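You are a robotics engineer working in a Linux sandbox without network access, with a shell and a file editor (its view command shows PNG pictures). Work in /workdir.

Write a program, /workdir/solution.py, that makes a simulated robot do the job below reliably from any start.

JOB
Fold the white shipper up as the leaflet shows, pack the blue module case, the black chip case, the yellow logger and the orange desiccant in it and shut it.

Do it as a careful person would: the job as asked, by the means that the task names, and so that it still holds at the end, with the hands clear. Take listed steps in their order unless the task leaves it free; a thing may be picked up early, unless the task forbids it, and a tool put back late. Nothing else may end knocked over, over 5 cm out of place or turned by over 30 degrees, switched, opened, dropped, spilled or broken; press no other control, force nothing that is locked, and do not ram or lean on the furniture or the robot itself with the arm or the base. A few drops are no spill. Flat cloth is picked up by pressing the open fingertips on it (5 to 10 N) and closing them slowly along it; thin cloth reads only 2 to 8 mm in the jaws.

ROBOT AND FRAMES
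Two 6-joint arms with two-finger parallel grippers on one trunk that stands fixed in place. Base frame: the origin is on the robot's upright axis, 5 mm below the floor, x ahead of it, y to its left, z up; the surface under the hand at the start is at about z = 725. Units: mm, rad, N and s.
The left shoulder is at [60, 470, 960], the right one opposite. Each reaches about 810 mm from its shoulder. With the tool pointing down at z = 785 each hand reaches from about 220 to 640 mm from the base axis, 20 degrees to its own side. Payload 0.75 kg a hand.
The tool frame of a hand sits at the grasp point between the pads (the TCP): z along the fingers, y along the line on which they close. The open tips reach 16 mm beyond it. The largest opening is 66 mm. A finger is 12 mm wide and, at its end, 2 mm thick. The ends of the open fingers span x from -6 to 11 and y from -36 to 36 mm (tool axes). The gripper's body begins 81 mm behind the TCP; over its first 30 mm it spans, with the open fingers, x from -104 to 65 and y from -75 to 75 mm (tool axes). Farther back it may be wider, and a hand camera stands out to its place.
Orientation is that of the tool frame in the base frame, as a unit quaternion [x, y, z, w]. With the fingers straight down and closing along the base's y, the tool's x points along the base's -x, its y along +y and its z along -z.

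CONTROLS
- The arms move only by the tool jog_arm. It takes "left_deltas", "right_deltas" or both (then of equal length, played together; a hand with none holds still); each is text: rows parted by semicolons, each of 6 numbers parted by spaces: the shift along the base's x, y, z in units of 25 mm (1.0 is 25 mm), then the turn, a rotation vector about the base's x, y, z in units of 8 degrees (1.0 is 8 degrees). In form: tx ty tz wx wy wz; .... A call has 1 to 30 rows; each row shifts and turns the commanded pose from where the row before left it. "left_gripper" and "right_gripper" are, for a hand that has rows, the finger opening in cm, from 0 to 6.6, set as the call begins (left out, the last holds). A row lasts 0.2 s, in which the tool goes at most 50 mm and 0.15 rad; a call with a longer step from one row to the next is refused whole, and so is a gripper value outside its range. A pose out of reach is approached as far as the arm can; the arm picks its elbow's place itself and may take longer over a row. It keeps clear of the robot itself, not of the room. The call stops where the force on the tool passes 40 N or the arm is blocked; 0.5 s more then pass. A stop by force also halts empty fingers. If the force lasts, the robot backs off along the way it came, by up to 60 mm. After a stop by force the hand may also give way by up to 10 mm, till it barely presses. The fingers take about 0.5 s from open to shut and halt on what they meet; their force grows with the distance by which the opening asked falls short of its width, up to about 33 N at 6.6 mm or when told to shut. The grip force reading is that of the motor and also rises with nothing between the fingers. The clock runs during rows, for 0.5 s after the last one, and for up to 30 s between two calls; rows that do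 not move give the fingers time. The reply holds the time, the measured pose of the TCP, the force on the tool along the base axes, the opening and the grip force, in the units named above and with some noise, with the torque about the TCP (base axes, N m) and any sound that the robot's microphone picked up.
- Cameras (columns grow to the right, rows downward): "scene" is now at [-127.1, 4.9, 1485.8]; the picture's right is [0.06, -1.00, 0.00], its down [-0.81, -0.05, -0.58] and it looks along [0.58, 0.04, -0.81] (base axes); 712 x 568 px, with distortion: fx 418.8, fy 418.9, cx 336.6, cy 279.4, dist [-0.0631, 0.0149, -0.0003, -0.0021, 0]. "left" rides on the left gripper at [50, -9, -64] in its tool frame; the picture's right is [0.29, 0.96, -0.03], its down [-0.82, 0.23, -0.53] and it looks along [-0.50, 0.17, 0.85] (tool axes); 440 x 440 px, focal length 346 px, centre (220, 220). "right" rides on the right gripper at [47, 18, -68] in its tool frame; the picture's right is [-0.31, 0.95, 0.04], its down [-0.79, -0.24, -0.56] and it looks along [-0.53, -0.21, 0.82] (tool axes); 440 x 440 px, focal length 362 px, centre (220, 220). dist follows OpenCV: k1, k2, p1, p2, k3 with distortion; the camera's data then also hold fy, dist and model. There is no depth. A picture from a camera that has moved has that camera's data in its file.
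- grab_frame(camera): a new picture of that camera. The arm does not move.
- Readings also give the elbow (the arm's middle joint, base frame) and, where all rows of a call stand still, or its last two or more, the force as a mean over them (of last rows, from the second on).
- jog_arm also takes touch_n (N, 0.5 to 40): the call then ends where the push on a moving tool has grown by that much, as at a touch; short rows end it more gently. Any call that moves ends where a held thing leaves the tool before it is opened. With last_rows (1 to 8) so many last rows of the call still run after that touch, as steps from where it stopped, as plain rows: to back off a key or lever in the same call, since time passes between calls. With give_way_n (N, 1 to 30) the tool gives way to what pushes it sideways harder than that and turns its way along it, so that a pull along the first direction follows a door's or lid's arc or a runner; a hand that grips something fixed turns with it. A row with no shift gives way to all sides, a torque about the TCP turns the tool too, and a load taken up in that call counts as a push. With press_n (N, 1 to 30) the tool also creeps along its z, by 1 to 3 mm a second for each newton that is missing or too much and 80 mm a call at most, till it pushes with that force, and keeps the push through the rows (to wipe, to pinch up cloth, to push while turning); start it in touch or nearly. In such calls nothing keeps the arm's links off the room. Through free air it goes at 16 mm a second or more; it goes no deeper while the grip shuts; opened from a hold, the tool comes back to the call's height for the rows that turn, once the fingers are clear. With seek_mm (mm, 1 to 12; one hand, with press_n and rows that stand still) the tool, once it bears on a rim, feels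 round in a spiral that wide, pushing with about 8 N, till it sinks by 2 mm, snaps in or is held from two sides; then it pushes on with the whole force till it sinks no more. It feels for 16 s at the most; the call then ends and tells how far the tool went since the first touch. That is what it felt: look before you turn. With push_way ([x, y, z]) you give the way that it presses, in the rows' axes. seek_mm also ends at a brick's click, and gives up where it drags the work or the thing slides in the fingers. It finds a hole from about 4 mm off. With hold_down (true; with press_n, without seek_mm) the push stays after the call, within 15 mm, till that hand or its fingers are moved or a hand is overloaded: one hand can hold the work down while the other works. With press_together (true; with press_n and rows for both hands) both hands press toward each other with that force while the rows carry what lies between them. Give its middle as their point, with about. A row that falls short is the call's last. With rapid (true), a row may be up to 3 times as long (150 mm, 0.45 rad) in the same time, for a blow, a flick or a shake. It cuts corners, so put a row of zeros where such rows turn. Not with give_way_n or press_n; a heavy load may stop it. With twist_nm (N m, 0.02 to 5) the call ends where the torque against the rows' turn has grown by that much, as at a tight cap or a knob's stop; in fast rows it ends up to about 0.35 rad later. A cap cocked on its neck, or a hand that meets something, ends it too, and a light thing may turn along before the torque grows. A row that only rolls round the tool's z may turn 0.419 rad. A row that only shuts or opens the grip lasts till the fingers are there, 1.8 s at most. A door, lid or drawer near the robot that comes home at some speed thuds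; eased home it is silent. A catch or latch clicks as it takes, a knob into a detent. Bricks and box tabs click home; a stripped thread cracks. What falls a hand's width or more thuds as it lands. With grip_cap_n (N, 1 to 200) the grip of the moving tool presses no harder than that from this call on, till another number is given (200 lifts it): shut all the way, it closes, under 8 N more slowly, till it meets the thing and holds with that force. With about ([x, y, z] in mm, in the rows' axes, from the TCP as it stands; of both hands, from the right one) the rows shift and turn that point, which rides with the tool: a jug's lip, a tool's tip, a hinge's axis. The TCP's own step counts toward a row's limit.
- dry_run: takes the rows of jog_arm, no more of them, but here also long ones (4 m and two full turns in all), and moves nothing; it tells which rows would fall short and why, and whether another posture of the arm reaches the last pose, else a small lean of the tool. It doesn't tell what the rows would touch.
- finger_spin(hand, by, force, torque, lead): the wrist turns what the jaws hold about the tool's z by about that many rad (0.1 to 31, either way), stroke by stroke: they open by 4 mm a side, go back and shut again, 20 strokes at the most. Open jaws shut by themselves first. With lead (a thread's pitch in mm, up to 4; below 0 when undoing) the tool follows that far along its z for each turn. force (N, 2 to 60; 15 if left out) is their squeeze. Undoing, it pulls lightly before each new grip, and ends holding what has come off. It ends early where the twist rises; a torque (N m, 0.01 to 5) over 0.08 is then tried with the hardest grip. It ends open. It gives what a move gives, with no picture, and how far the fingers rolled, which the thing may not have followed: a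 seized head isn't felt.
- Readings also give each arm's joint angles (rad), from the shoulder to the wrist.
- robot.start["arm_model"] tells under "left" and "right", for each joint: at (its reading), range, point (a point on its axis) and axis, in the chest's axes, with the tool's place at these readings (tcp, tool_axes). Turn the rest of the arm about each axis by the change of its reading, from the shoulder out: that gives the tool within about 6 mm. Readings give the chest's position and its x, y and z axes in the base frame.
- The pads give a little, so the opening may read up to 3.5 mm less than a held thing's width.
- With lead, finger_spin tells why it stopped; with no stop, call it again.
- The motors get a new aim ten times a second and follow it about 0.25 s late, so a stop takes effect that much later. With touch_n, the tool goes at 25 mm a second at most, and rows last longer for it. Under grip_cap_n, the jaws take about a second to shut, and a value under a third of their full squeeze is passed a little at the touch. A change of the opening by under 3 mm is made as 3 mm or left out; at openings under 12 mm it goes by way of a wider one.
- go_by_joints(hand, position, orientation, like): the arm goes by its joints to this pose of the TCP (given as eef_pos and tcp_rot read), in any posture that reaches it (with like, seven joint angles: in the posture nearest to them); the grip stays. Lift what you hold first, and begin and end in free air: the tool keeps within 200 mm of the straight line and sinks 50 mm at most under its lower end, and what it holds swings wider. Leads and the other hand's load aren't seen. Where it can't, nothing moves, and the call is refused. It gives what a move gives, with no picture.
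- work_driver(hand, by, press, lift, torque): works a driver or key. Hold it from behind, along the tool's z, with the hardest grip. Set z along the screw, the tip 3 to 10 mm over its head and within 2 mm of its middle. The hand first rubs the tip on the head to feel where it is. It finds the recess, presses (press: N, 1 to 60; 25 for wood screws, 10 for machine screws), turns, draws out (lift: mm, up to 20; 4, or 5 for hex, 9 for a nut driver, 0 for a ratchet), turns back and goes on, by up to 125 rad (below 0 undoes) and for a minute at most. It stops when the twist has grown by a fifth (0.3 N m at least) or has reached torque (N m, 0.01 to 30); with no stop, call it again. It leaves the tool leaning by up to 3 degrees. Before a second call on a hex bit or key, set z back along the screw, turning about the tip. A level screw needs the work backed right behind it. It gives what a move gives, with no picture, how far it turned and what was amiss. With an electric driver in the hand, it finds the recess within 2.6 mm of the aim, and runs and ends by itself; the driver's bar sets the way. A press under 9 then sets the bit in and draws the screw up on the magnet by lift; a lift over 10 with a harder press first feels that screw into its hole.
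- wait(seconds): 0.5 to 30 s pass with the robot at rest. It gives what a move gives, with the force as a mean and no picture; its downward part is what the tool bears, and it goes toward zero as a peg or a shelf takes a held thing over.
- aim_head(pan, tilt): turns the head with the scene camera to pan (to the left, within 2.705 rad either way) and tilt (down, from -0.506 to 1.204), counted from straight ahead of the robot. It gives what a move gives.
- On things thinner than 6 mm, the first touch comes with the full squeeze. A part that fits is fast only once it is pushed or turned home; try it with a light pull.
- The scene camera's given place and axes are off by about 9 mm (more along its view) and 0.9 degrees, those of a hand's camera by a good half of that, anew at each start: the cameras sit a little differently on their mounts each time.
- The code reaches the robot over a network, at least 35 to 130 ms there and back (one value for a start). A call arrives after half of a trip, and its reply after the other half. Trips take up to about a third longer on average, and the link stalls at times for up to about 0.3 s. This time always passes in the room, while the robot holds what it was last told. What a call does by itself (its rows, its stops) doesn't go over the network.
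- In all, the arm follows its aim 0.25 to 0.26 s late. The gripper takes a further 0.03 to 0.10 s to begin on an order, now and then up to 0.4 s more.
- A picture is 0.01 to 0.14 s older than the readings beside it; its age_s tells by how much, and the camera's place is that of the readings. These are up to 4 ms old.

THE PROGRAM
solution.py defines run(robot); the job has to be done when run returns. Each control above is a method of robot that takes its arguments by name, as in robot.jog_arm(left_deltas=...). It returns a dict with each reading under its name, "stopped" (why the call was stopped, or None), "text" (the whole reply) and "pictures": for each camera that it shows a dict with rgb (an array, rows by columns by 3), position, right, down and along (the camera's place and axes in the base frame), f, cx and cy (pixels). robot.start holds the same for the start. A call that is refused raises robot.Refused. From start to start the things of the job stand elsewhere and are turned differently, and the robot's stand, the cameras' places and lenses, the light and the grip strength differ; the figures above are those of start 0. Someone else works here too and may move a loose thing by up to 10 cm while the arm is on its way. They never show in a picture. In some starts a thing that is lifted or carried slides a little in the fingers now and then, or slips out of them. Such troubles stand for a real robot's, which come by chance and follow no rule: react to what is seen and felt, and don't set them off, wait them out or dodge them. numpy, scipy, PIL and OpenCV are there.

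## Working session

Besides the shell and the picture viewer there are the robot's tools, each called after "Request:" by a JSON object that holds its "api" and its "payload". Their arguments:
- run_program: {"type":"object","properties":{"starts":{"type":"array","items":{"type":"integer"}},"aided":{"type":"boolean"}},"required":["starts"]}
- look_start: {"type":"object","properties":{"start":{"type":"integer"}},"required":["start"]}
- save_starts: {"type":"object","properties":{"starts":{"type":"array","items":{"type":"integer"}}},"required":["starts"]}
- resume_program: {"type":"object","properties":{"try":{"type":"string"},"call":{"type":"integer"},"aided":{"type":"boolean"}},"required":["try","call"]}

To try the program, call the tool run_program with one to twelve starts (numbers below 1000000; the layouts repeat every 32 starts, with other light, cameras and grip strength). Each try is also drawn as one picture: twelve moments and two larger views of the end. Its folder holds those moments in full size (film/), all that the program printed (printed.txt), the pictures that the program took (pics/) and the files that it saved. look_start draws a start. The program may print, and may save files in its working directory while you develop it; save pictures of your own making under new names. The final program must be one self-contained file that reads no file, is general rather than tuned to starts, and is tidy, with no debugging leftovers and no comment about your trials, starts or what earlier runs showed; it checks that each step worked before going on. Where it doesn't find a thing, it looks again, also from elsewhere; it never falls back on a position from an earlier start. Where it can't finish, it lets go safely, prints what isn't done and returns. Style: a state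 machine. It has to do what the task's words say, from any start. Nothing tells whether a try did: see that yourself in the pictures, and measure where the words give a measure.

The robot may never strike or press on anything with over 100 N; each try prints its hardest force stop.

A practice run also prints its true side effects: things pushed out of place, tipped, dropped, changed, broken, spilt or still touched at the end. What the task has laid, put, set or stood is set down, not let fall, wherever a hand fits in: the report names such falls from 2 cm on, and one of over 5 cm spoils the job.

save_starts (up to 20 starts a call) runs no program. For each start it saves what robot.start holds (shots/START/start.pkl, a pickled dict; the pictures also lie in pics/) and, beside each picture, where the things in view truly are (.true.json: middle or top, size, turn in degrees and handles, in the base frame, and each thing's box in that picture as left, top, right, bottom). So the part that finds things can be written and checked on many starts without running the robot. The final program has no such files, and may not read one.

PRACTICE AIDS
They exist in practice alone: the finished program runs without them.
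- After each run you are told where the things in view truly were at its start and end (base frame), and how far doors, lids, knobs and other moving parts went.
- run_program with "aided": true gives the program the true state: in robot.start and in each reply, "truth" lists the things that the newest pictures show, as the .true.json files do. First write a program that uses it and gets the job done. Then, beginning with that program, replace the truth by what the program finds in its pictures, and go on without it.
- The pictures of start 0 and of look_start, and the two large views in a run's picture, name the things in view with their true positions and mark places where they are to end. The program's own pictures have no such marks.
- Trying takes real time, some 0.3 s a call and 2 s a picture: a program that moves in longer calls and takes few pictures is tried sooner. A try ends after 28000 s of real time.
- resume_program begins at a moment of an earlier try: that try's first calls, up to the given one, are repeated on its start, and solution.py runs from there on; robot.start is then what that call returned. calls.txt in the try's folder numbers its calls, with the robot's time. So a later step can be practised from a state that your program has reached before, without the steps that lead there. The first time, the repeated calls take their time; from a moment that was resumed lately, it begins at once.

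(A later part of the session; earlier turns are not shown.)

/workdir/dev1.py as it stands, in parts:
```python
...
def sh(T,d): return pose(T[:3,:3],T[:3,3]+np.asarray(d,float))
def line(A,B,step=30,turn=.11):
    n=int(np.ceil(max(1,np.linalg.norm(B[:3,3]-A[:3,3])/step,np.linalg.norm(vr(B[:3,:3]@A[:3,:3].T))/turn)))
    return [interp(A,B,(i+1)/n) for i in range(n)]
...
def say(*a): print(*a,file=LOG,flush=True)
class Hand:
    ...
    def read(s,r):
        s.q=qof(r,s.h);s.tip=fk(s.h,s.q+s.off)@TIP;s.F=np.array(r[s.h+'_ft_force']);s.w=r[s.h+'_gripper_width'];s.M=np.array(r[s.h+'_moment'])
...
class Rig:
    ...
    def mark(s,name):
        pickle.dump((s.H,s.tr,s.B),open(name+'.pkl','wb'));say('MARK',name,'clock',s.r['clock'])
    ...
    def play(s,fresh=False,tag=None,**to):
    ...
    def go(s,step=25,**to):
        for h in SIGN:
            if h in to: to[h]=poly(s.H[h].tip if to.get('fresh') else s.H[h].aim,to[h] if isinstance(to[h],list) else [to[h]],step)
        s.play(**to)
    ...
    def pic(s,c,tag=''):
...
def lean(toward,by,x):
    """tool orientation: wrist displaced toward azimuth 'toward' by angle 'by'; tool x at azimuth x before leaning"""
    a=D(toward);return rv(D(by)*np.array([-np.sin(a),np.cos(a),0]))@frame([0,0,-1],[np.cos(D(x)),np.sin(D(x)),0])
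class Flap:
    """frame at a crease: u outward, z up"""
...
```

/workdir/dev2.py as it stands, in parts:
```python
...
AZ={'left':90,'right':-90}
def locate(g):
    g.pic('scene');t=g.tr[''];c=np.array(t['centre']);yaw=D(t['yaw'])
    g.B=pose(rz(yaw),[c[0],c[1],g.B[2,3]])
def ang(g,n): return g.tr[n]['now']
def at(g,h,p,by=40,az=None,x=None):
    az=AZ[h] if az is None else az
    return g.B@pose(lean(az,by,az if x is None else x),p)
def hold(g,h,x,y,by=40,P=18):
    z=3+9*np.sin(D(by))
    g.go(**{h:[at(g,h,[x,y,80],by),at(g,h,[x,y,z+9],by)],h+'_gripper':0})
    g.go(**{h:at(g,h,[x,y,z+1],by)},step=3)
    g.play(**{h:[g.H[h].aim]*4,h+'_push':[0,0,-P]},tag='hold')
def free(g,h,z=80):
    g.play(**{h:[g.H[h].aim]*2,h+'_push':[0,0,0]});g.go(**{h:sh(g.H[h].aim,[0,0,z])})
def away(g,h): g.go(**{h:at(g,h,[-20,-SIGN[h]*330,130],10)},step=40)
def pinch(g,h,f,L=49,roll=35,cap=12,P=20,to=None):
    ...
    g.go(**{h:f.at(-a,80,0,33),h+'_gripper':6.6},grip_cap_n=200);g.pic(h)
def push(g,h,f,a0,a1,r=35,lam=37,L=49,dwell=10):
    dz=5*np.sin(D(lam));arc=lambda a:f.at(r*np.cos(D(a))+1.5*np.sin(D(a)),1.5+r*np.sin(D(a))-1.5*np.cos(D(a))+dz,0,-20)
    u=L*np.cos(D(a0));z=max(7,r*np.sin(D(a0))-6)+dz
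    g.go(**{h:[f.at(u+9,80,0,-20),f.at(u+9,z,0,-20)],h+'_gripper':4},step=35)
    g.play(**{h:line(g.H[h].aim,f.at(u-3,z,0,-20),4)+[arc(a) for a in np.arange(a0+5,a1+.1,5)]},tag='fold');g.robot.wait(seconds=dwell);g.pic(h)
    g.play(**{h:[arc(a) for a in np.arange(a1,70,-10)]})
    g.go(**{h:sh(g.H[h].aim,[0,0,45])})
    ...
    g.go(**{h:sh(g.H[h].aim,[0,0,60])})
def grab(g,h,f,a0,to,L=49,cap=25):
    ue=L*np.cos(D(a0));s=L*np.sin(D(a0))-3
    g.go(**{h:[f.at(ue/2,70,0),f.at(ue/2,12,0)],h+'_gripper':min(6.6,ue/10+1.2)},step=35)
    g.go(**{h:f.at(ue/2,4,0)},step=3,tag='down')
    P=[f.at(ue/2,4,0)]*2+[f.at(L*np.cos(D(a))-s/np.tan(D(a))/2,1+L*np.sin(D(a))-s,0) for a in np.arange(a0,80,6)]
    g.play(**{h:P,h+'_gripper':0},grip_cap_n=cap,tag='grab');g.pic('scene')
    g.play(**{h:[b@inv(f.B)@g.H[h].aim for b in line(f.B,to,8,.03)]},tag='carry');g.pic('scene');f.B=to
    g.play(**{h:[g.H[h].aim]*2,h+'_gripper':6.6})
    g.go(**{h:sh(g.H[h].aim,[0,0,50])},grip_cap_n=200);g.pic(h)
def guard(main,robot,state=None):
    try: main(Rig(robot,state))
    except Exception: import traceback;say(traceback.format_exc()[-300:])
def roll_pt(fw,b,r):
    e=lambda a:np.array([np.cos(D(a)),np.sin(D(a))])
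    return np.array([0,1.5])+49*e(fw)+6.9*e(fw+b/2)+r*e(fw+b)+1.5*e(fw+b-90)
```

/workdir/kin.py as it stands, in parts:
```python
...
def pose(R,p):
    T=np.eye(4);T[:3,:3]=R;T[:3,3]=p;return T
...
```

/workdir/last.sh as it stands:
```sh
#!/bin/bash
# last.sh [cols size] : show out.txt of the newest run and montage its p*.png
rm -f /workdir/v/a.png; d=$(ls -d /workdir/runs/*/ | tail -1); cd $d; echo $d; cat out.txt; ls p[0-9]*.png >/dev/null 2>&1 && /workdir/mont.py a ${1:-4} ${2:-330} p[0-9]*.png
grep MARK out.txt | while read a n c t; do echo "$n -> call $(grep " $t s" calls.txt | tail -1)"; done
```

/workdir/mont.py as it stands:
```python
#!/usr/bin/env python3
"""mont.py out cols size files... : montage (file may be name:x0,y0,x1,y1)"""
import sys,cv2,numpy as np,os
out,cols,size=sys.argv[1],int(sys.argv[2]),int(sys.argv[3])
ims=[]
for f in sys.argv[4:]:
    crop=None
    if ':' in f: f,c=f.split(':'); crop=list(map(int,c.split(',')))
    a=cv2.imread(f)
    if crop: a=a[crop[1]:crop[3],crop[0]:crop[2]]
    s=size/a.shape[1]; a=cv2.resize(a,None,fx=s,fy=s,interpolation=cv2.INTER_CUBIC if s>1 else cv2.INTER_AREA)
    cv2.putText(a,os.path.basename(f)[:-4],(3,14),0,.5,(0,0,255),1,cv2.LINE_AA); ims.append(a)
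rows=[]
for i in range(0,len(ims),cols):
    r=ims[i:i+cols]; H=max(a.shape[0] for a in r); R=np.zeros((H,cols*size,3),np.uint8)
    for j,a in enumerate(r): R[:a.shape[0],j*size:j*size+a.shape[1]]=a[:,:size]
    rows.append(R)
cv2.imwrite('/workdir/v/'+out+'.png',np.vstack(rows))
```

```bash
cd /workdir
python3 - <<'E'
s=open('dev2.py').read()
a=s.index('def push');b=s.index('def grab')
s=s[:a]+'''def push(g,h,f,a0,a1,r=38,lam=37,L=49,dwell=10):
    dz=4;arc=lambda a:f.at(r*np.cos(D(a))+1.5*np.sin(D(a)),1.5+r*np.sin(D(a))-1.5*np.cos(D(a))+dz,0,-20)
    u=L*np.cos(D(a0));z=max(7,r*np.sin(D(a0))-6)+dz;H=g.H[h]
    g.go(**{h:[f.at(u+9,80,0,-20),f.at(u+9,z,0,-20)],h+'_gripper':4},step=25)
    g.play(**{h:line(H.aim,f.at(u-3,z,0,-20),4)+[arc(a) for a in np.arange(a0+5,a1+.1,5)]});a=a1
    for i in range(6):
        p=app(inv(g.B),H.tip[:3,3])-f.p;m=np.degrees(np.arctan2(p[2]-dz-1.5,p@f.u+20))+2.4;say('  cmd',a,'meas',round(m,1),'r',np.hypot(p[2]-dz-1.5,p@f.u+20).round(),H.F)
        if m>a1-2: break
        b=a+min(12,a1-m);g.play(**{h:[arc(x) for x in np.linspace(a,b,3)]});a=b
    g.robot.wait(seconds=dwell);g.pic(h)
    g.play(**{h:[arc(a) for a in np.arange(a,70,-7)]})
    g.go(**{h:sh(g.H[h].aim,[0,0,45])})
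def ear(g,h,sx,sy,a1,r=42,z=17,by=33,dwell=9):
    def arc(a,gap=3):
        c,s=np.cos(D(a)),np.sin(D(a));R=lean(AZ[h],by,AZ[h])
        return g.B@pose(R,np.array([sx*(101.5-r*s+gap*c-27),sy*(83.2+r*c+(gap+3)*s),z]))
    g.go(**{h:[sh(arc(0,28),[0,0,60]),arc(0,28)],h+'_gripper':5.4},step=25)
    g.play(**{h:line(arc(0,28),arc(0),6)+[arc(a) for a in np.arange(0,a1+.1,7.5)]},tag='ear');g.robot.wait(seconds=dwell);g.pic(h)
    g.play(**{h:[arc(a,6) for a in np.arange(a1,65,-12)]})
    g.go(**{h:sh(g.H[h].aim,[0,0,60])})
'''+s[b:]
open('dev2.py','w').write(s)
E
cat > solution.py <<'E'
import sys; sys.path.insert(0,'/workdir')
from dev2 import *
def main(g):
    h='right'
    away(g,'right');hold(g,'left',0,25)
    for sx,n in ((1,'right side'),(-1,'left side')): push(g,'right',Flap(g.B,[sx*101.5,-20],90-90*sx,37,-90),ang(g,n),149);locate(g)
    g.mark('sides')
    for sx in (-1,1): ear(g,'right',sx,-1,135)
    away(g,'right');free(g,'left');away(g,'left');locate(g);g.mark('fears')
    hold(g,'right',0,-50,30,14)
    for sx in (-1,1): ear(g,'left',sx,1,135)
    away(g,'left');free(g,'right');locate(g);g.mark('ears')
    pinch(g,h,Flap(g.B,[0,-137],-90,0.01,180),L=53,cap=13);locate(g)
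    away(g,h);hold(g,'left',0,35);g.mark('fp')
    f=Flap(g.B,[0,-86.6],-90,.01,180)
    o=lambda fw,b,r=36:f.at(*roll_pt(fw,b,r),-25,-15)
    g.go(right=[f.at(112,60,-25,-15),f.at(112,20,-25,-15)],right_gripper=3);g.go(right=f.at(110,5,-25,-15),step=5)
    g.play(right=line(g.R.aim,f.at(94,5,-25,-15),4)+[o(a,12+a*.25) for a in range(0,91,5)],tag='up');g.pic(h)
    g.play(right=[o(90,b) for b in range(35,101,5)],tag='over');g.robot.wait(seconds=8);g.pic(h)
    g.play(right=[o(90-t*45,100-t*50) for t in np.linspace(0,1,8)]);g.go(right=sh(g.R.aim,[0,0,40]));g.pic('scene');g.mark('f1')
def run(robot): guard(main,robot,'021_start7/pinch')
E
```

```text
(no output)
```

Request:
{"api": "resume_program", "payload": {"try": "021_start7", "call": 30, "aided": true}}

```text
start 7: the program ran to its end; ended at 284 s after 87 calls; force stops 0; side effects: shipper is still touched; picture: runs/029_start7/film.png
truly, at the start (base frame, mm): white shipper middle [443.0, -56.0, 717.0], turned 11.0 degrees; blue module case middle [545.0, -388.0, 723.0], turned -109.0 degrees; white shipper inside top [443.0, -55.0, 718.0], turned 11.0 degrees; black chip case middle [335.0, 446.0, 724.0], turned 71.0 degrees; yellow logger middle [459.0, -474.0, 724.0], turned 98.0 degrees; orange desiccant middle [458.0, 402.0, 724.0], turned -28.0 degrees; white shipper left front ear middle [340.0, -190.0, 717.0], turned to -0.0 degrees (shut 90.0, open 0.0); white shipper front wall middle [463.0, -166.0, 717.0], turned to -0.0 degrees (shut 90.0, open 0.0); white shipper wall top middle [469.0, -193.0, 717.0], turned to -0.0 degrees (shut 90.0, open 0.0); white shipper inner wall middle [474.0, -220.0, 717.0], turned to -0.0 degrees (shut 90.0, open 0.0); white shipper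 left side middle [319.0, -80.0, 717.0], turned to 0.0 degrees (shut 90.0, open 0.0); white shipper lid middle [403.0, 157.0, 717.0], turned to 0.0 degrees (shut 90.0, open 0.0); white shipper lid flap middle [384.0, 257.0, 717.0], turned to 0.0 degrees (shut 90.0, open 0.0); white shipper left lid wing middle [288.0, 139.0, 717.0], turned to 0.0 degrees (shut 90.0, open 0.0); white shipper back wall middle [422.0, 53.0, 717.0], turned to -0.0 degrees (shut 90.0, open 0.0); white shipper right lid wing middle [516.0, 182.0, 717.0], turned to 0.0 degrees (shut 90.0, open 0.0)
truly, at the end (base frame, mm): white shipper middle [414.0, -60.0, 717.0], turned -1.0 degrees; blue module case middle [545.0, -388.0, 723.0], turned -109.0 degrees; white shipper inside top [414.0, -58.0, 718.0], turned -1.0 degrees; black chip case middle [335.0, 446.0, 724.0], turned 71.0 degrees; yellow logger middle [459.0, -474.0, 724.0], turned 98.0 degrees; orange desiccant middle [458.0, 402.0, 724.0], turned -28.0 degrees; white shipper back wall middle [415.0, 51.0, 717.0], turned to 0.0 degrees (shut 90.0, open 0.0); white shipper inner wall middle [413.0, -174.0, 786.0], turned to 29.4 degrees (shut 90.0, open 0.0); white shipper left back ear middle [337.0, 31.0, 744.0], turned to 74.4 degrees (shut 90.0, open 0.0); white shipper right back ear middle [494.0, 29.0, 745.0], turned to 76.1 degrees (shut 90.0, open 0.0); white shipper wall top middle [413.0, -178.0, 759.0], turned to 19.7 degrees (shut 90.0, open 0.0); white shipper left side middle [310.0, -59.0, 741.0], turned to 82.8 degrees (shut 90.0, open 0.0); white shipper right side middle [520.0, -61.0, 741.0], turned to 81.3 degrees (shut 90.0, open 0.0); white shipper front wall middle [413.0, -162.0, 736.0], turned to 52.5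 degrees (shut 90.0, open 0.0); white shipper left front ear middle [338.0, -147.0, 745.0], turned to 81.9 degrees (shut 90.0, open 0.0); white shipper right front ear middle [490.0, -149.0, 745.0], turned to 80.8 degrees (shut 90.0, open 0.0)
truly, parts that move: white shipper left front ear turns from 90 (shut) to 0 (open) degrees: -0 at the start, -31.1 to 136.2 on the way, 81.9 at the end; white shipper front wall turns from 90 (shut) to 0 (open) degrees: -0 at the start, -0.1 to 93.2 on the way, 52.5 at the end; white shipper wall top turns from 90 (shut) to 0 (open) degrees: -0 at the start, -0 to 40.2 on the way, 19.7 at the end; white shipper inner wall turns from 90 (shut) to 0 (open) degrees: -0 at the start, -0 to 53.3 on the way, 29.4 at the end; white shipper left side turns from 90 (shut) to 0 (open) degrees: 0 at the start, 0 to 147.4 on the way, 82.8 at the end; white shipper lid turns from 90 (shut) to 0 (open) degrees: 0 at the start, 0 to 0 on the way, -0 at the end; white shipper lid flap turns from 90 (shut) to 0 (open) degrees: 0 at the start, 0 to 0 on the way, 0 at the end; white shipper left lid wing turns from 90 (shut) to 0 (open) degrees: 0 at the start, 0 to 0.1 on the way, 0.1 at the end
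```

```bash
cd /workdir && ./last.sh 7 200
```

```text
/workdir/runs/029_start7/
hold l aim [ 0.  25.   9.8] err [-0.5 -0.7  1. ] F [-4.  5. 23.] w 0.0
  cmd 149 meas 115.1 r 38.0 [9.5 2.8 0.1]
  cmd 161 meas 136.7 r 32.0 [ 2.5 -0.8  8.9]
  cmd 173 meas 137.8 r 28.0 [ 3.9 -1.6 11.7]
  cmd 184.1791856197997 meas 139.4 r 26.0 [-1.6 -4.8 16.8]
  cmd 193.77095462396028 meas 139.3 r 22.0 [-1.1 -5.7 18.2]
  cmd 203.47785009599008 meas 140.3 r 18.0 [-2.3 -5.6 21.3]
   pic 1 r  [413.0, -62.0, 717.0] 0.0 0 ls=37.3 rbe=-6.5 rfe=-6.5 rs=137.1
   pic 2 s  [412.0, -62.0, 717.0] -1.0 0 ls=37.3 rbe=-1.3 rfe=-1.3 rs=81.0
  cmd 149 meas 135.5 r 32.0 [-6.1 -1.9  7.1]
  cmd 161 meas 145.3 r 33.0 [-10.7 -11.4  19.5]
  cmd 164.6507243213807 meas 149.8 r 34.0 [-12.2  -9.1  19.1]
   pic 3 r  [413.0, -62.0, 717.0] -1.0 0 lbe=-31.1 lfe=-31.1 ls=147.4 rbe=-1.3 rs=81.0
   pic 4 s  [413.0, -62.0, 717.0] -1.0 0 lbe=-14.9 lfe=-14.9 ls=87.7 rbe=-1.3 rfe=-1.3 rs=81.0
MARK sides clock 122.3
ear r aim [-42.7 -57.7  17. ] err [ 0.1 -0.9 -2.6] F [-4. -4.  3.] w 54.0
   pic 5 r  [413.0, -62.0, 717.0] -1.0 0 lbe=-14.9 lfe=136.2 ls=82.8 rbe=-1.3 rfe=-1.3 rs=81.0
ear r aim [ 42.7 -57.7  17. ] err [-0.2 -1.5 -2.4] F [-6. -4.  3.] w 53.9
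   pic 6 r  [413.0, -62.0, 717.0] -1.0 0 lbe=-14.9 lfe=80.6 ls=80.5 rbe=-1.3 rfe=128.7 rs=77.7
   pic 7 s  [413.0, -63.0, 717.0] -1.0 0 lbe=-14.9 lfe=80.6
MARK fears clock 172.3
hold r aim [ -0.  -50.    8.5] err [-0.   2.7 -1.6] F [-3. -2. 17.] w 0.0
ear l aim [-42.7  57.7  17. ] err [ 3.7  3.2 -1.3] F [-4.  5.  4.] w 53.8
   pic 8 l  [414.0, -62.0, 717.0] -1.0 0 lbe=126.0 lfe=80.6 ls=83.1 rfe=76.1 rs=76.0
ear l aim [42.7 57.7 17. ] err [ 0.4  2.  -1.9] F [-7.  8.  3.] w 53.8
   pic 9 l  [414.0, -62.0, 717.0] -1.0 0 lbe=74.5 lfe=80.6 ls=82.4 rbe=128.8 rfe=76.1 rs=78.7
   pic 10 s  [414.0, -62.0, 717.0] -1.0 0 lbe=74.5 lfe=80.6 ls=82.4 rbe=76.1 rfe=76.1 rs=76.4
MARK ears clock 228.1
press r aim [   0.  -161.     2.3] err [ 2.3  1.8 -1.1] F [-2. -1. 24.] w 65.8
roll r aim [   0.  -152.6   20.7] err [ 2.3 -2.1 -1.9] F [-0. -5. 26.] w 53.3
   pic 11 r  [414.0, -62.0, 717.0] -1.0 0 iw=29.6 lfe=80.6 ls=82.4 rfe=76.0 rs=76.4 wt=13.9
   pic 12 r  [414.0, -60.0, 717.0] -1.0 0 iw=9.5 lfe=80.6 ls=82.4 rfe=76.0 rs=76.4 wt=1.8
   pic 13 s  [414.0, -60.0, 717.0] -1.0 0 iw=9.5 lfe=80.6 ls=82.4 rfe=76.0 rs=76.4 wt=1.8
hold l aim [ 0.  35.   9.8] err [-0.2 -0.6  0.4] F [-3.  2. 23.] w 0.0
MARK fp clock 256.1
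up r aim [  0.  -51.8  93.9] err [ 2.6 -2.1 -2.4] F [-5. -6.  5.] w 30.1
   pic 14 r  [414.0, -61.0, 717.0] -1.0 0 fw=90.8 iw=21.4 lbe=74.4 lfe=92.2 ls=81.6 rbe=76.1 rfe=92.4 rs=75.3 wt=11.4
over r aim [  0.  -32.   56.5] err [4.5 0.  8.3] F [-10. -13.  20.] w 30.4
   pic 15 r  [414.0, -60.0, 717.0] -1.0 0 fw=92.3 iw=53.3 lbe=74.4 lfe=109.0 ls=82.7 rbe=76.1 rfe=107.2 rs=82.5 wt=40.2
   pic 16 s  [414.0, -60.0, 717.0] -1.0 0 fw=52.5 iw=29.4 lbe=74.4 lfe=81.9 ls=82.8 rbe=76.1 rfe=80.8 rs=81.3 wt=19.7
MARK f1 clock 283.6
sides -> call 56 122.3 s jog_arm
fears -> call 73 172.3 s jog_arm
ears -> call 92 228.1 s jog_arm
fp -> call 107 256.1 s jog_arm
f1 -> call 116 283.6 s jog_arm
```

```bash
cd /workdir && cat > solution.py <<'E'
import sys; sys.path.insert(0,'/workdir')
from dev2 import *
def main(g):
    h='right'
    f=Flap(g.B,[0,-86.6],-90,.01,180)
    I=lambda fw,b,w=66,r=36,roll=0:f.at(*roll_pt(fw,b,r),roll,w/2+1)
    seg=lambda a,b,n,**k:[I(*x,**k) for x in np.linspace(a,b,n+1)[1:]]
    g.go(right=[f.at(20,125,-10),f.at(42,125,0,33),f.at(42,80,0,33)],right_gripper=6.6)
    g.play(right=line(g.R.aim,I(52,49),6)+seg((52,49),(80,85),8),tag='a');g.pic(h)
    g.play(right=seg((80,85),(76,112),6),tag='b');g.pic(h)
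    g.play(right=seg((76,112),(86,130),6),right_push=[0,0,-6],tag='c');g.pic(h);g.mark('f2')
    for w,z in ((50,22),(38,20),(26,18),(14,16),(0,16)):
        g.go(right=f.at(-w/2+3 if w<45 else -10,z,0) if w>0 else f.at(-4,z,0),right_gripper=w/10,step=4,tag='w');g.pic(h);say(g.r['text'][-80:] if 'sound' in g.r['text'] else '')
    g.pic('scene');g.mark('f3')
def run(robot): guard(main,robot,'029_start7/f1')
E
```

```text
(no output)
```

Request:
{"api": "resume_program", "payload": {"try": "029_start7", "call": 116, "aided": true}}

```text
start 7: the program ran to its end; ended at 301 s after 18 calls; force stops 0; side effects: shipper is still touched; shipper front is still touched; shipper inner is still touched; picture: runs/030_start7/film.png
truly, at the start (base frame, mm): white shipper middle [443.0, -56.0, 717.0], turned 11.0 degrees; blue module case middle [545.0, -388.0, 723.0], turned -109.0 degrees; white shipper inside top [443.0, -55.0, 718.0], turned 11.0 degrees; black chip case middle [335.0, 446.0, 724.0], turned 71.0 degrees; yellow logger middle [459.0, -474.0, 724.0], turned 98.0 degrees; orange desiccant middle [458.0, 402.0, 724.0], turned -28.0 degrees; white shipper left front ear middle [340.0, -190.0, 717.0], turned to -0.0 degrees (shut 90.0, open 0.0); white shipper front wall middle [463.0, -166.0, 717.0], turned to -0.0 degrees (shut 90.0, open 0.0); white shipper wall top middle [469.0, -193.0, 717.0], turned to -0.0 degrees (shut 90.0, open 0.0); white shipper inner wall middle [474.0, -220.0, 717.0], turned to -0.0 degrees (shut 90.0, open 0.0); white shipper left side middle [319.0, -80.0, 717.0], turned to 0.0 degrees (shut 90.0, open 0.0); white shipper lid middle [403.0, 157.0, 717.0], turned to 0.0 degrees (shut 90.0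, open 0.0); white shipper lid flap middle [384.0, 257.0, 717.0], turned to 0.0 degrees (shut 90.0, open 0.0); white shipper left lid wing middle [288.0, 139.0, 717.0], turned to 0.0 degrees (shut 90.0, open 0.0); white shipper back wall middle [422.0, 53.0, 717.0], turned to -0.0 degrees (shut 90.0, open 0.0); white shipper right lid wing middle [516.0, 182.0, 717.0], turned to 0.0 degrees (shut 90.0, open 0.0)
truly, at the end (base frame, mm): white shipper middle [414.0, -63.0, 717.0], turned -1.0 degrees; blue module case middle [545.0, -388.0, 723.0], turned -109.0 degrees; white shipper inside top [414.0, -61.0, 718.0], turned -1.0 degrees; black chip case middle [335.0, 446.0, 724.0], turned 71.0 degrees; yellow logger middle [459.0, -474.0, 724.0], turned 98.0 degrees; orange desiccant middle [458.0, 402.0, 724.0], turned -28.0 degrees; white shipper inner wall middle [413.0, -130.0, 757.0], turned to 111.8 degrees (shut 90.0, open 0.0); white shipper front wall middle [413.0, -150.0, 741.0], turned to 87.7 degrees (shut 90.0, open 0.0); white shipper wall top middle [413.0, -150.0, 769.0], turned to 18.6 degrees (shut 90.0, open 0.0); white shipper back wall middle [415.0, 49.0, 717.0], turned to 0.0 degrees (shut 90.0, open 0.0); white shipper left front ear middle [338.0, -145.0, 744.0], turned to 89.2 degrees (shut 90.0, open 0.0); white shipper right front ear middle [487.0, -147.0, 744.0], turned to 89.2 degrees (shut 90.0, open 0.0); white shipper left back ear middle [338.0, 29.0, 743.0], turned to 74.4 degrees (shut 90.0, open 0.0); white shipper right back ear middle [492.0, 26.0, 743.0], turned to 76.0 degrees (shut 90.0, open 0.0); white shipper left side middle [310.0, -61.0, 741.0], turned to 85.1 degrees (shut 90.0, open 0.0); white shipper right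 side middle [517.0, -64.0, 741.0], turned to 85.1 degrees (shut 90.0, open 0.0)
truly, parts that move: white shipper left front ear turns from 90 (shut) to 0 (open) degrees: -0 at the start, -31.1 to 136.2 on the way, 89.2 at the end; white shipper front wall turns from 90 (shut) to 0 (open) degrees: -0 at the start, -0.1 to 93.2 on the way, 87.7 at the end; white shipper wall top turns from 90 (shut) to 0 (open) degrees: -0 at the start, -0 to 40.2 on the way, 18.6 at the end; white shipper inner wall turns from 90 (shut) to 0 (open) degrees: -0 at the start, -0 to 111.8 on the way, 111.8 at the end; white shipper left side turns from 90 (shut) to 0 (open) degrees: 0 at the start, 0 to 147.4 on the way, 85.1 at the end; white shipper lid turns from 90 (shut) to 0 (open) degrees: 0 at the start, 0 to 0 on the way, -0 at the end; white shipper lid flap turns from 90 (shut) to 0 (open) degrees: 0 at the start, 0 to 0 on the way, 0 at the end; white shipper left lid wing turns from 90 (shut) to 0 (open) degrees: 0 at the start, 0 to 0.1 on the way, 0.1 at the end
```

```bash
cd /workdir && ./last.sh 5 280
```

```text
/workdir/runs/030_start7/
a r aim [  0.  -91.   66.3] err [ 0.7  1.2 -0.6] F [-6. -6.  4.] w 65.9
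   pic 1 r  [414.0, -60.0, 717.0] -1.0 0 fw=89.5 iw=42.5 lbe=74.4 lfe=91.8 ls=82.2 rbe=76.1 rfe=93.3 rs=79.0 wt=31.4
b r aim [  0.  -92.   50.6] err [1.  6.1 3.9] F [-1. -1.  8.] w 65.9
   pic 2 r  [414.0, -60.0, 717.0] -1.0 0 fw=91.2 iw=55.0 lbe=74.4 lfe=96.0 ls=82.1 rbe=76.1 rfe=95.9 rs=81.2 wt=38.6
c r aim [  0.  -88.   33.8] err [4.  5.9 4.1] F [-4. -5. 14.] w 65.8
   pic 3 r  [414.0, -60.0, 717.0] -1.0 0 fw=90.8 iw=90.9 lbe=74.4 lfe=92.8 ls=83.0 rbe=76.1 rfe=92.7 rs=82.6 wt=29.7
MARK f2 clock 293.3
w r aim [  0.  -76.6  22. ] err [-2.   4.2 -4.1] F [-2.  0.  4.] w 50.3
   pic 4 r  [414.0, -60.0, 717.0] -1.0 0 fw=87.2 iw=96.1 lbe=74.4 lfe=89.2 ls=84.2 rbe=76.1 rfe=89.1 rs=84.2 wt=30.7

w r aim [  0.  -70.6  20. ] err [-3.2 -1.2 -5.4] F [-5. -6.  7.] w 39.1
   pic 5 r  [414.0, -63.0, 717.0] -1.0 0 fw=87.9 iw=103.4 lbe=74.4 lfe=89.3 ls=84.5 rbe=76.0 rfe=89.3 rs=84.5 wt=27.1

w r aim [  0.  -76.6  18. ] err [-2.6  4.8 -3.6] F [ 8. 11. -3.] w 38.2
   pic 6 r  [414.0, -63.0, 717.0] -1.0 0 fw=88.1 iw=110.1 lbe=74.4 lfe=89.3 ls=84.6 rbe=76.0 rfe=89.3 rs=84.6 wt=20.1

w r aim [  0.  -82.6  16. ] err [-2.3 11.1 -0.7] F [10. 16. -5.] w 38.2
   pic 7 r  [414.0, -63.0, 717.0] -1.0 0 fw=87.9 iw=111.2 lbe=74.4 lfe=89.3 ls=84.8 rbe=76.0 rfe=89.2 rs=84.8 wt=19.0

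w r aim [  0.  -82.6  16. ] err [-2.9 10.5 -1.1] F [11. 14. -4.] w 37.9
   pic 8 r  [414.0, -63.0, 717.0] -1.0 0 fw=87.7 iw=111.7 lbe=74.4 lfe=89.2 ls=85.0 rbe=76.0 rfe=89.2 rs=85.0 wt=18.6

   pic 9 s  [414.0, -63.0, 717.0] -1.0 0 fw=87.7 iw=111.8 lbe=74.4 lfe=89.2 ls=85.1 rbe=76.0 rfe=89.2 rs=85.0 wt=18.6
MARK f3 clock 301.1
f2 -> call 122 293.3 s jog_arm
f3 -> call 133 301.1 s grab_frame
```

View /workdir/v/a.png

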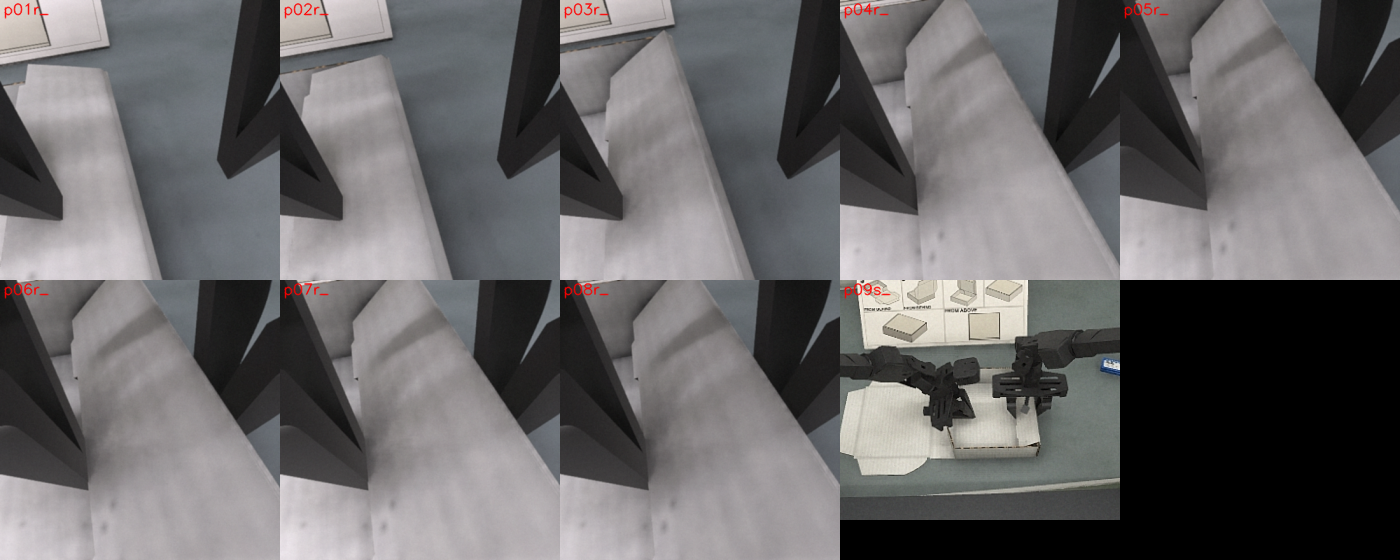

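```bash
cd /workdir && ls && cat kin.py
```

```text
__pycache__
c1.py
c2.py
c3.py
c4.py
c5.py
dev0.py
dev1.py
dev2.py
geo.py
kin.py
last.sh
mont.py
o1.py
pics
runs
shots
solution.py
start0
util.py
v
vis0.py
import numpy as np
from scipy.spatial.transform import Rotation as Rot
SHOULDER={'left':np.array([60.,470,960]),'right':np.array([60.,-470,960])}
SIGN={'left':-1.,'right':1.}
L1,A1,L2,L3=305.85,0.1959,300.,199.7
LO=np.array([-3.054,-1.815,0.035,-3.054,-1.832,-3.054]);HI=np.array([3.054,1.2217,3.106,3.054,2.199,3.054])
def rx(a): c,s=np.cos(a),np.sin(a); return np.array([[1,0,0],[0,c,-s],[0,s,c]])
def ry(a): c,s=np.cos(a),np.sin(a); return np.array([[c,0,s],[0,1,0],[-s,0,c]])
def rz(a): c,s=np.cos(a),np.sin(a); return np.array([[c,-s,0],[s,c,0],[0,0,1]])
def unit(v): v=np.asarray(v,float); return v/np.linalg.norm(v)
def pose(R,p):
    T=np.eye(4);T[:3,:3]=R;T[:3,3]=p;return T
def inv(T): return pose(T[:3,:3].T,-T[:3,:3].T@T[:3,3])
def app(T,p): return np.asarray(p,float)@T[:3,:3].T+T[:3,3]
def rv(w): return Rot.from_rotvec(w).as_matrix()
def vr(R): return Rot.from_matrix(R).as_rotvec()
def fk(h,q):
    s=SIGN[h];R0=rz(s*q[0])
    w=SHOULDER[h]+R0@(ry(q[1]+A1)[:,2]*L1+ry(q[1]+q[2])[:,2]*L2)
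    R=R0@ry(q[1]+q[2])@rz(s*q[3])@ry(q[4])@rz(s*q[5])
    return pose(R,w+L3*R[:,2])
def ik(h,T,near=None):
    s=SIGN[h];d=T[:3,3]-L3*T[:3,2]-SHOULDER[h]
    D=np.linalg.norm(d)
    c=(D*D-L1*L1-L2*L2)/(2*L1*L2)
    if c>1: return None
    b=np.arccos(c);a0=np.arctan2(d[1],d[0])
    q1=np.arctan2(np.hypot(d[0],d[1]),d[2])-np.arctan2(L2*np.sin(b),L1+L2*c)-A1
    q2=b+A1
    M=(rz(a0)@ry(q1+q2)).T@T[:3,:3]
    sols=[]
    for f in (1,-1):
        sols.append(np.array([s*a0,q1,q2,s*np.arctan2(f*M[1,2],f*M[0,2]),f*np.arccos(np.clip(M[2,2],-1,1)),s*np.arctan2(f*M[2,1],-f*M[2,0])]))
    if near is None: return sols[0]
    return min(sols,key=lambda q:np.abs(q-near).sum())
def ok(h,T,m=0.03):
    q=ik(h,T); return q is not None and (q>LO+m).all() and (q<HI-m).all()
def frame(z,x):
    z=unit(z);x=unit(np.asarray(x,float)-z*np.dot(x,z));return np.c_[x,np.cross(z,x),z]
def qof(r,h): return np.delete(np.array(r[h+'_joint angles'],float),2)
def Tof(r,h): return pose(Rot.from_quat(r[h+'_tcp_rot']).as_matrix(),r[h+'_eef_pos'])
def camT(p): return pose(Rot.from_matrix(np.c_[p['right'],p['down'],p['along']]).as_matrix(),p['position'])
def interp(A,B,t): return pose(rv(t*vr(B[:3,:3]@A[:3,:3].T))@A[:3,:3],A[:3,3]*(1-t)+t*B[:3,3])
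D=np.radians
def chain(h,q):
    """joint points and axes, tool pose"""
    s=SIGN[h];R0=rz(s*q[0]);S=SHOULDER[h]
    e=S+R0@ry(q[1]+A1)[:,2]*L1;R2=R0@ry(q[1]+q[2]);w=e+R2[:,2]*L2;R3=R2@rz(s*q[3]);R=R3@ry(q[4])@rz(s*q[5])
    return np.array([S,S,e,w,w,w]),np.array([[0,0,s],R0[:,1],R0[:,1],s*R2[:,2],R3[:,1],s*R[:,2]]),pose(R,w+L3*R[:,2])
def grav(h,q):
    P,A,T=chain(h,q);S,e,w=P[1],P[2],P[3]
    ms=[(1,.79,S+.7*(e-S)),(2,.32,e+.35*(w-e)),(3,.41,e+.84*(w-e)),(4,.115,app(T,[0,0,-153])),(5,.115,app(T,[0,0,-110])),(5,.42,app(T,[-34,0,-105])),(5,.17,app(T,[0,0,-50]))]
    return np.array([sum(m*9.81e-3*np.cross(c-P[j],[0,0,-1])@A[j] for k,m,c in ms if k>=j) for j in range(6)])
```

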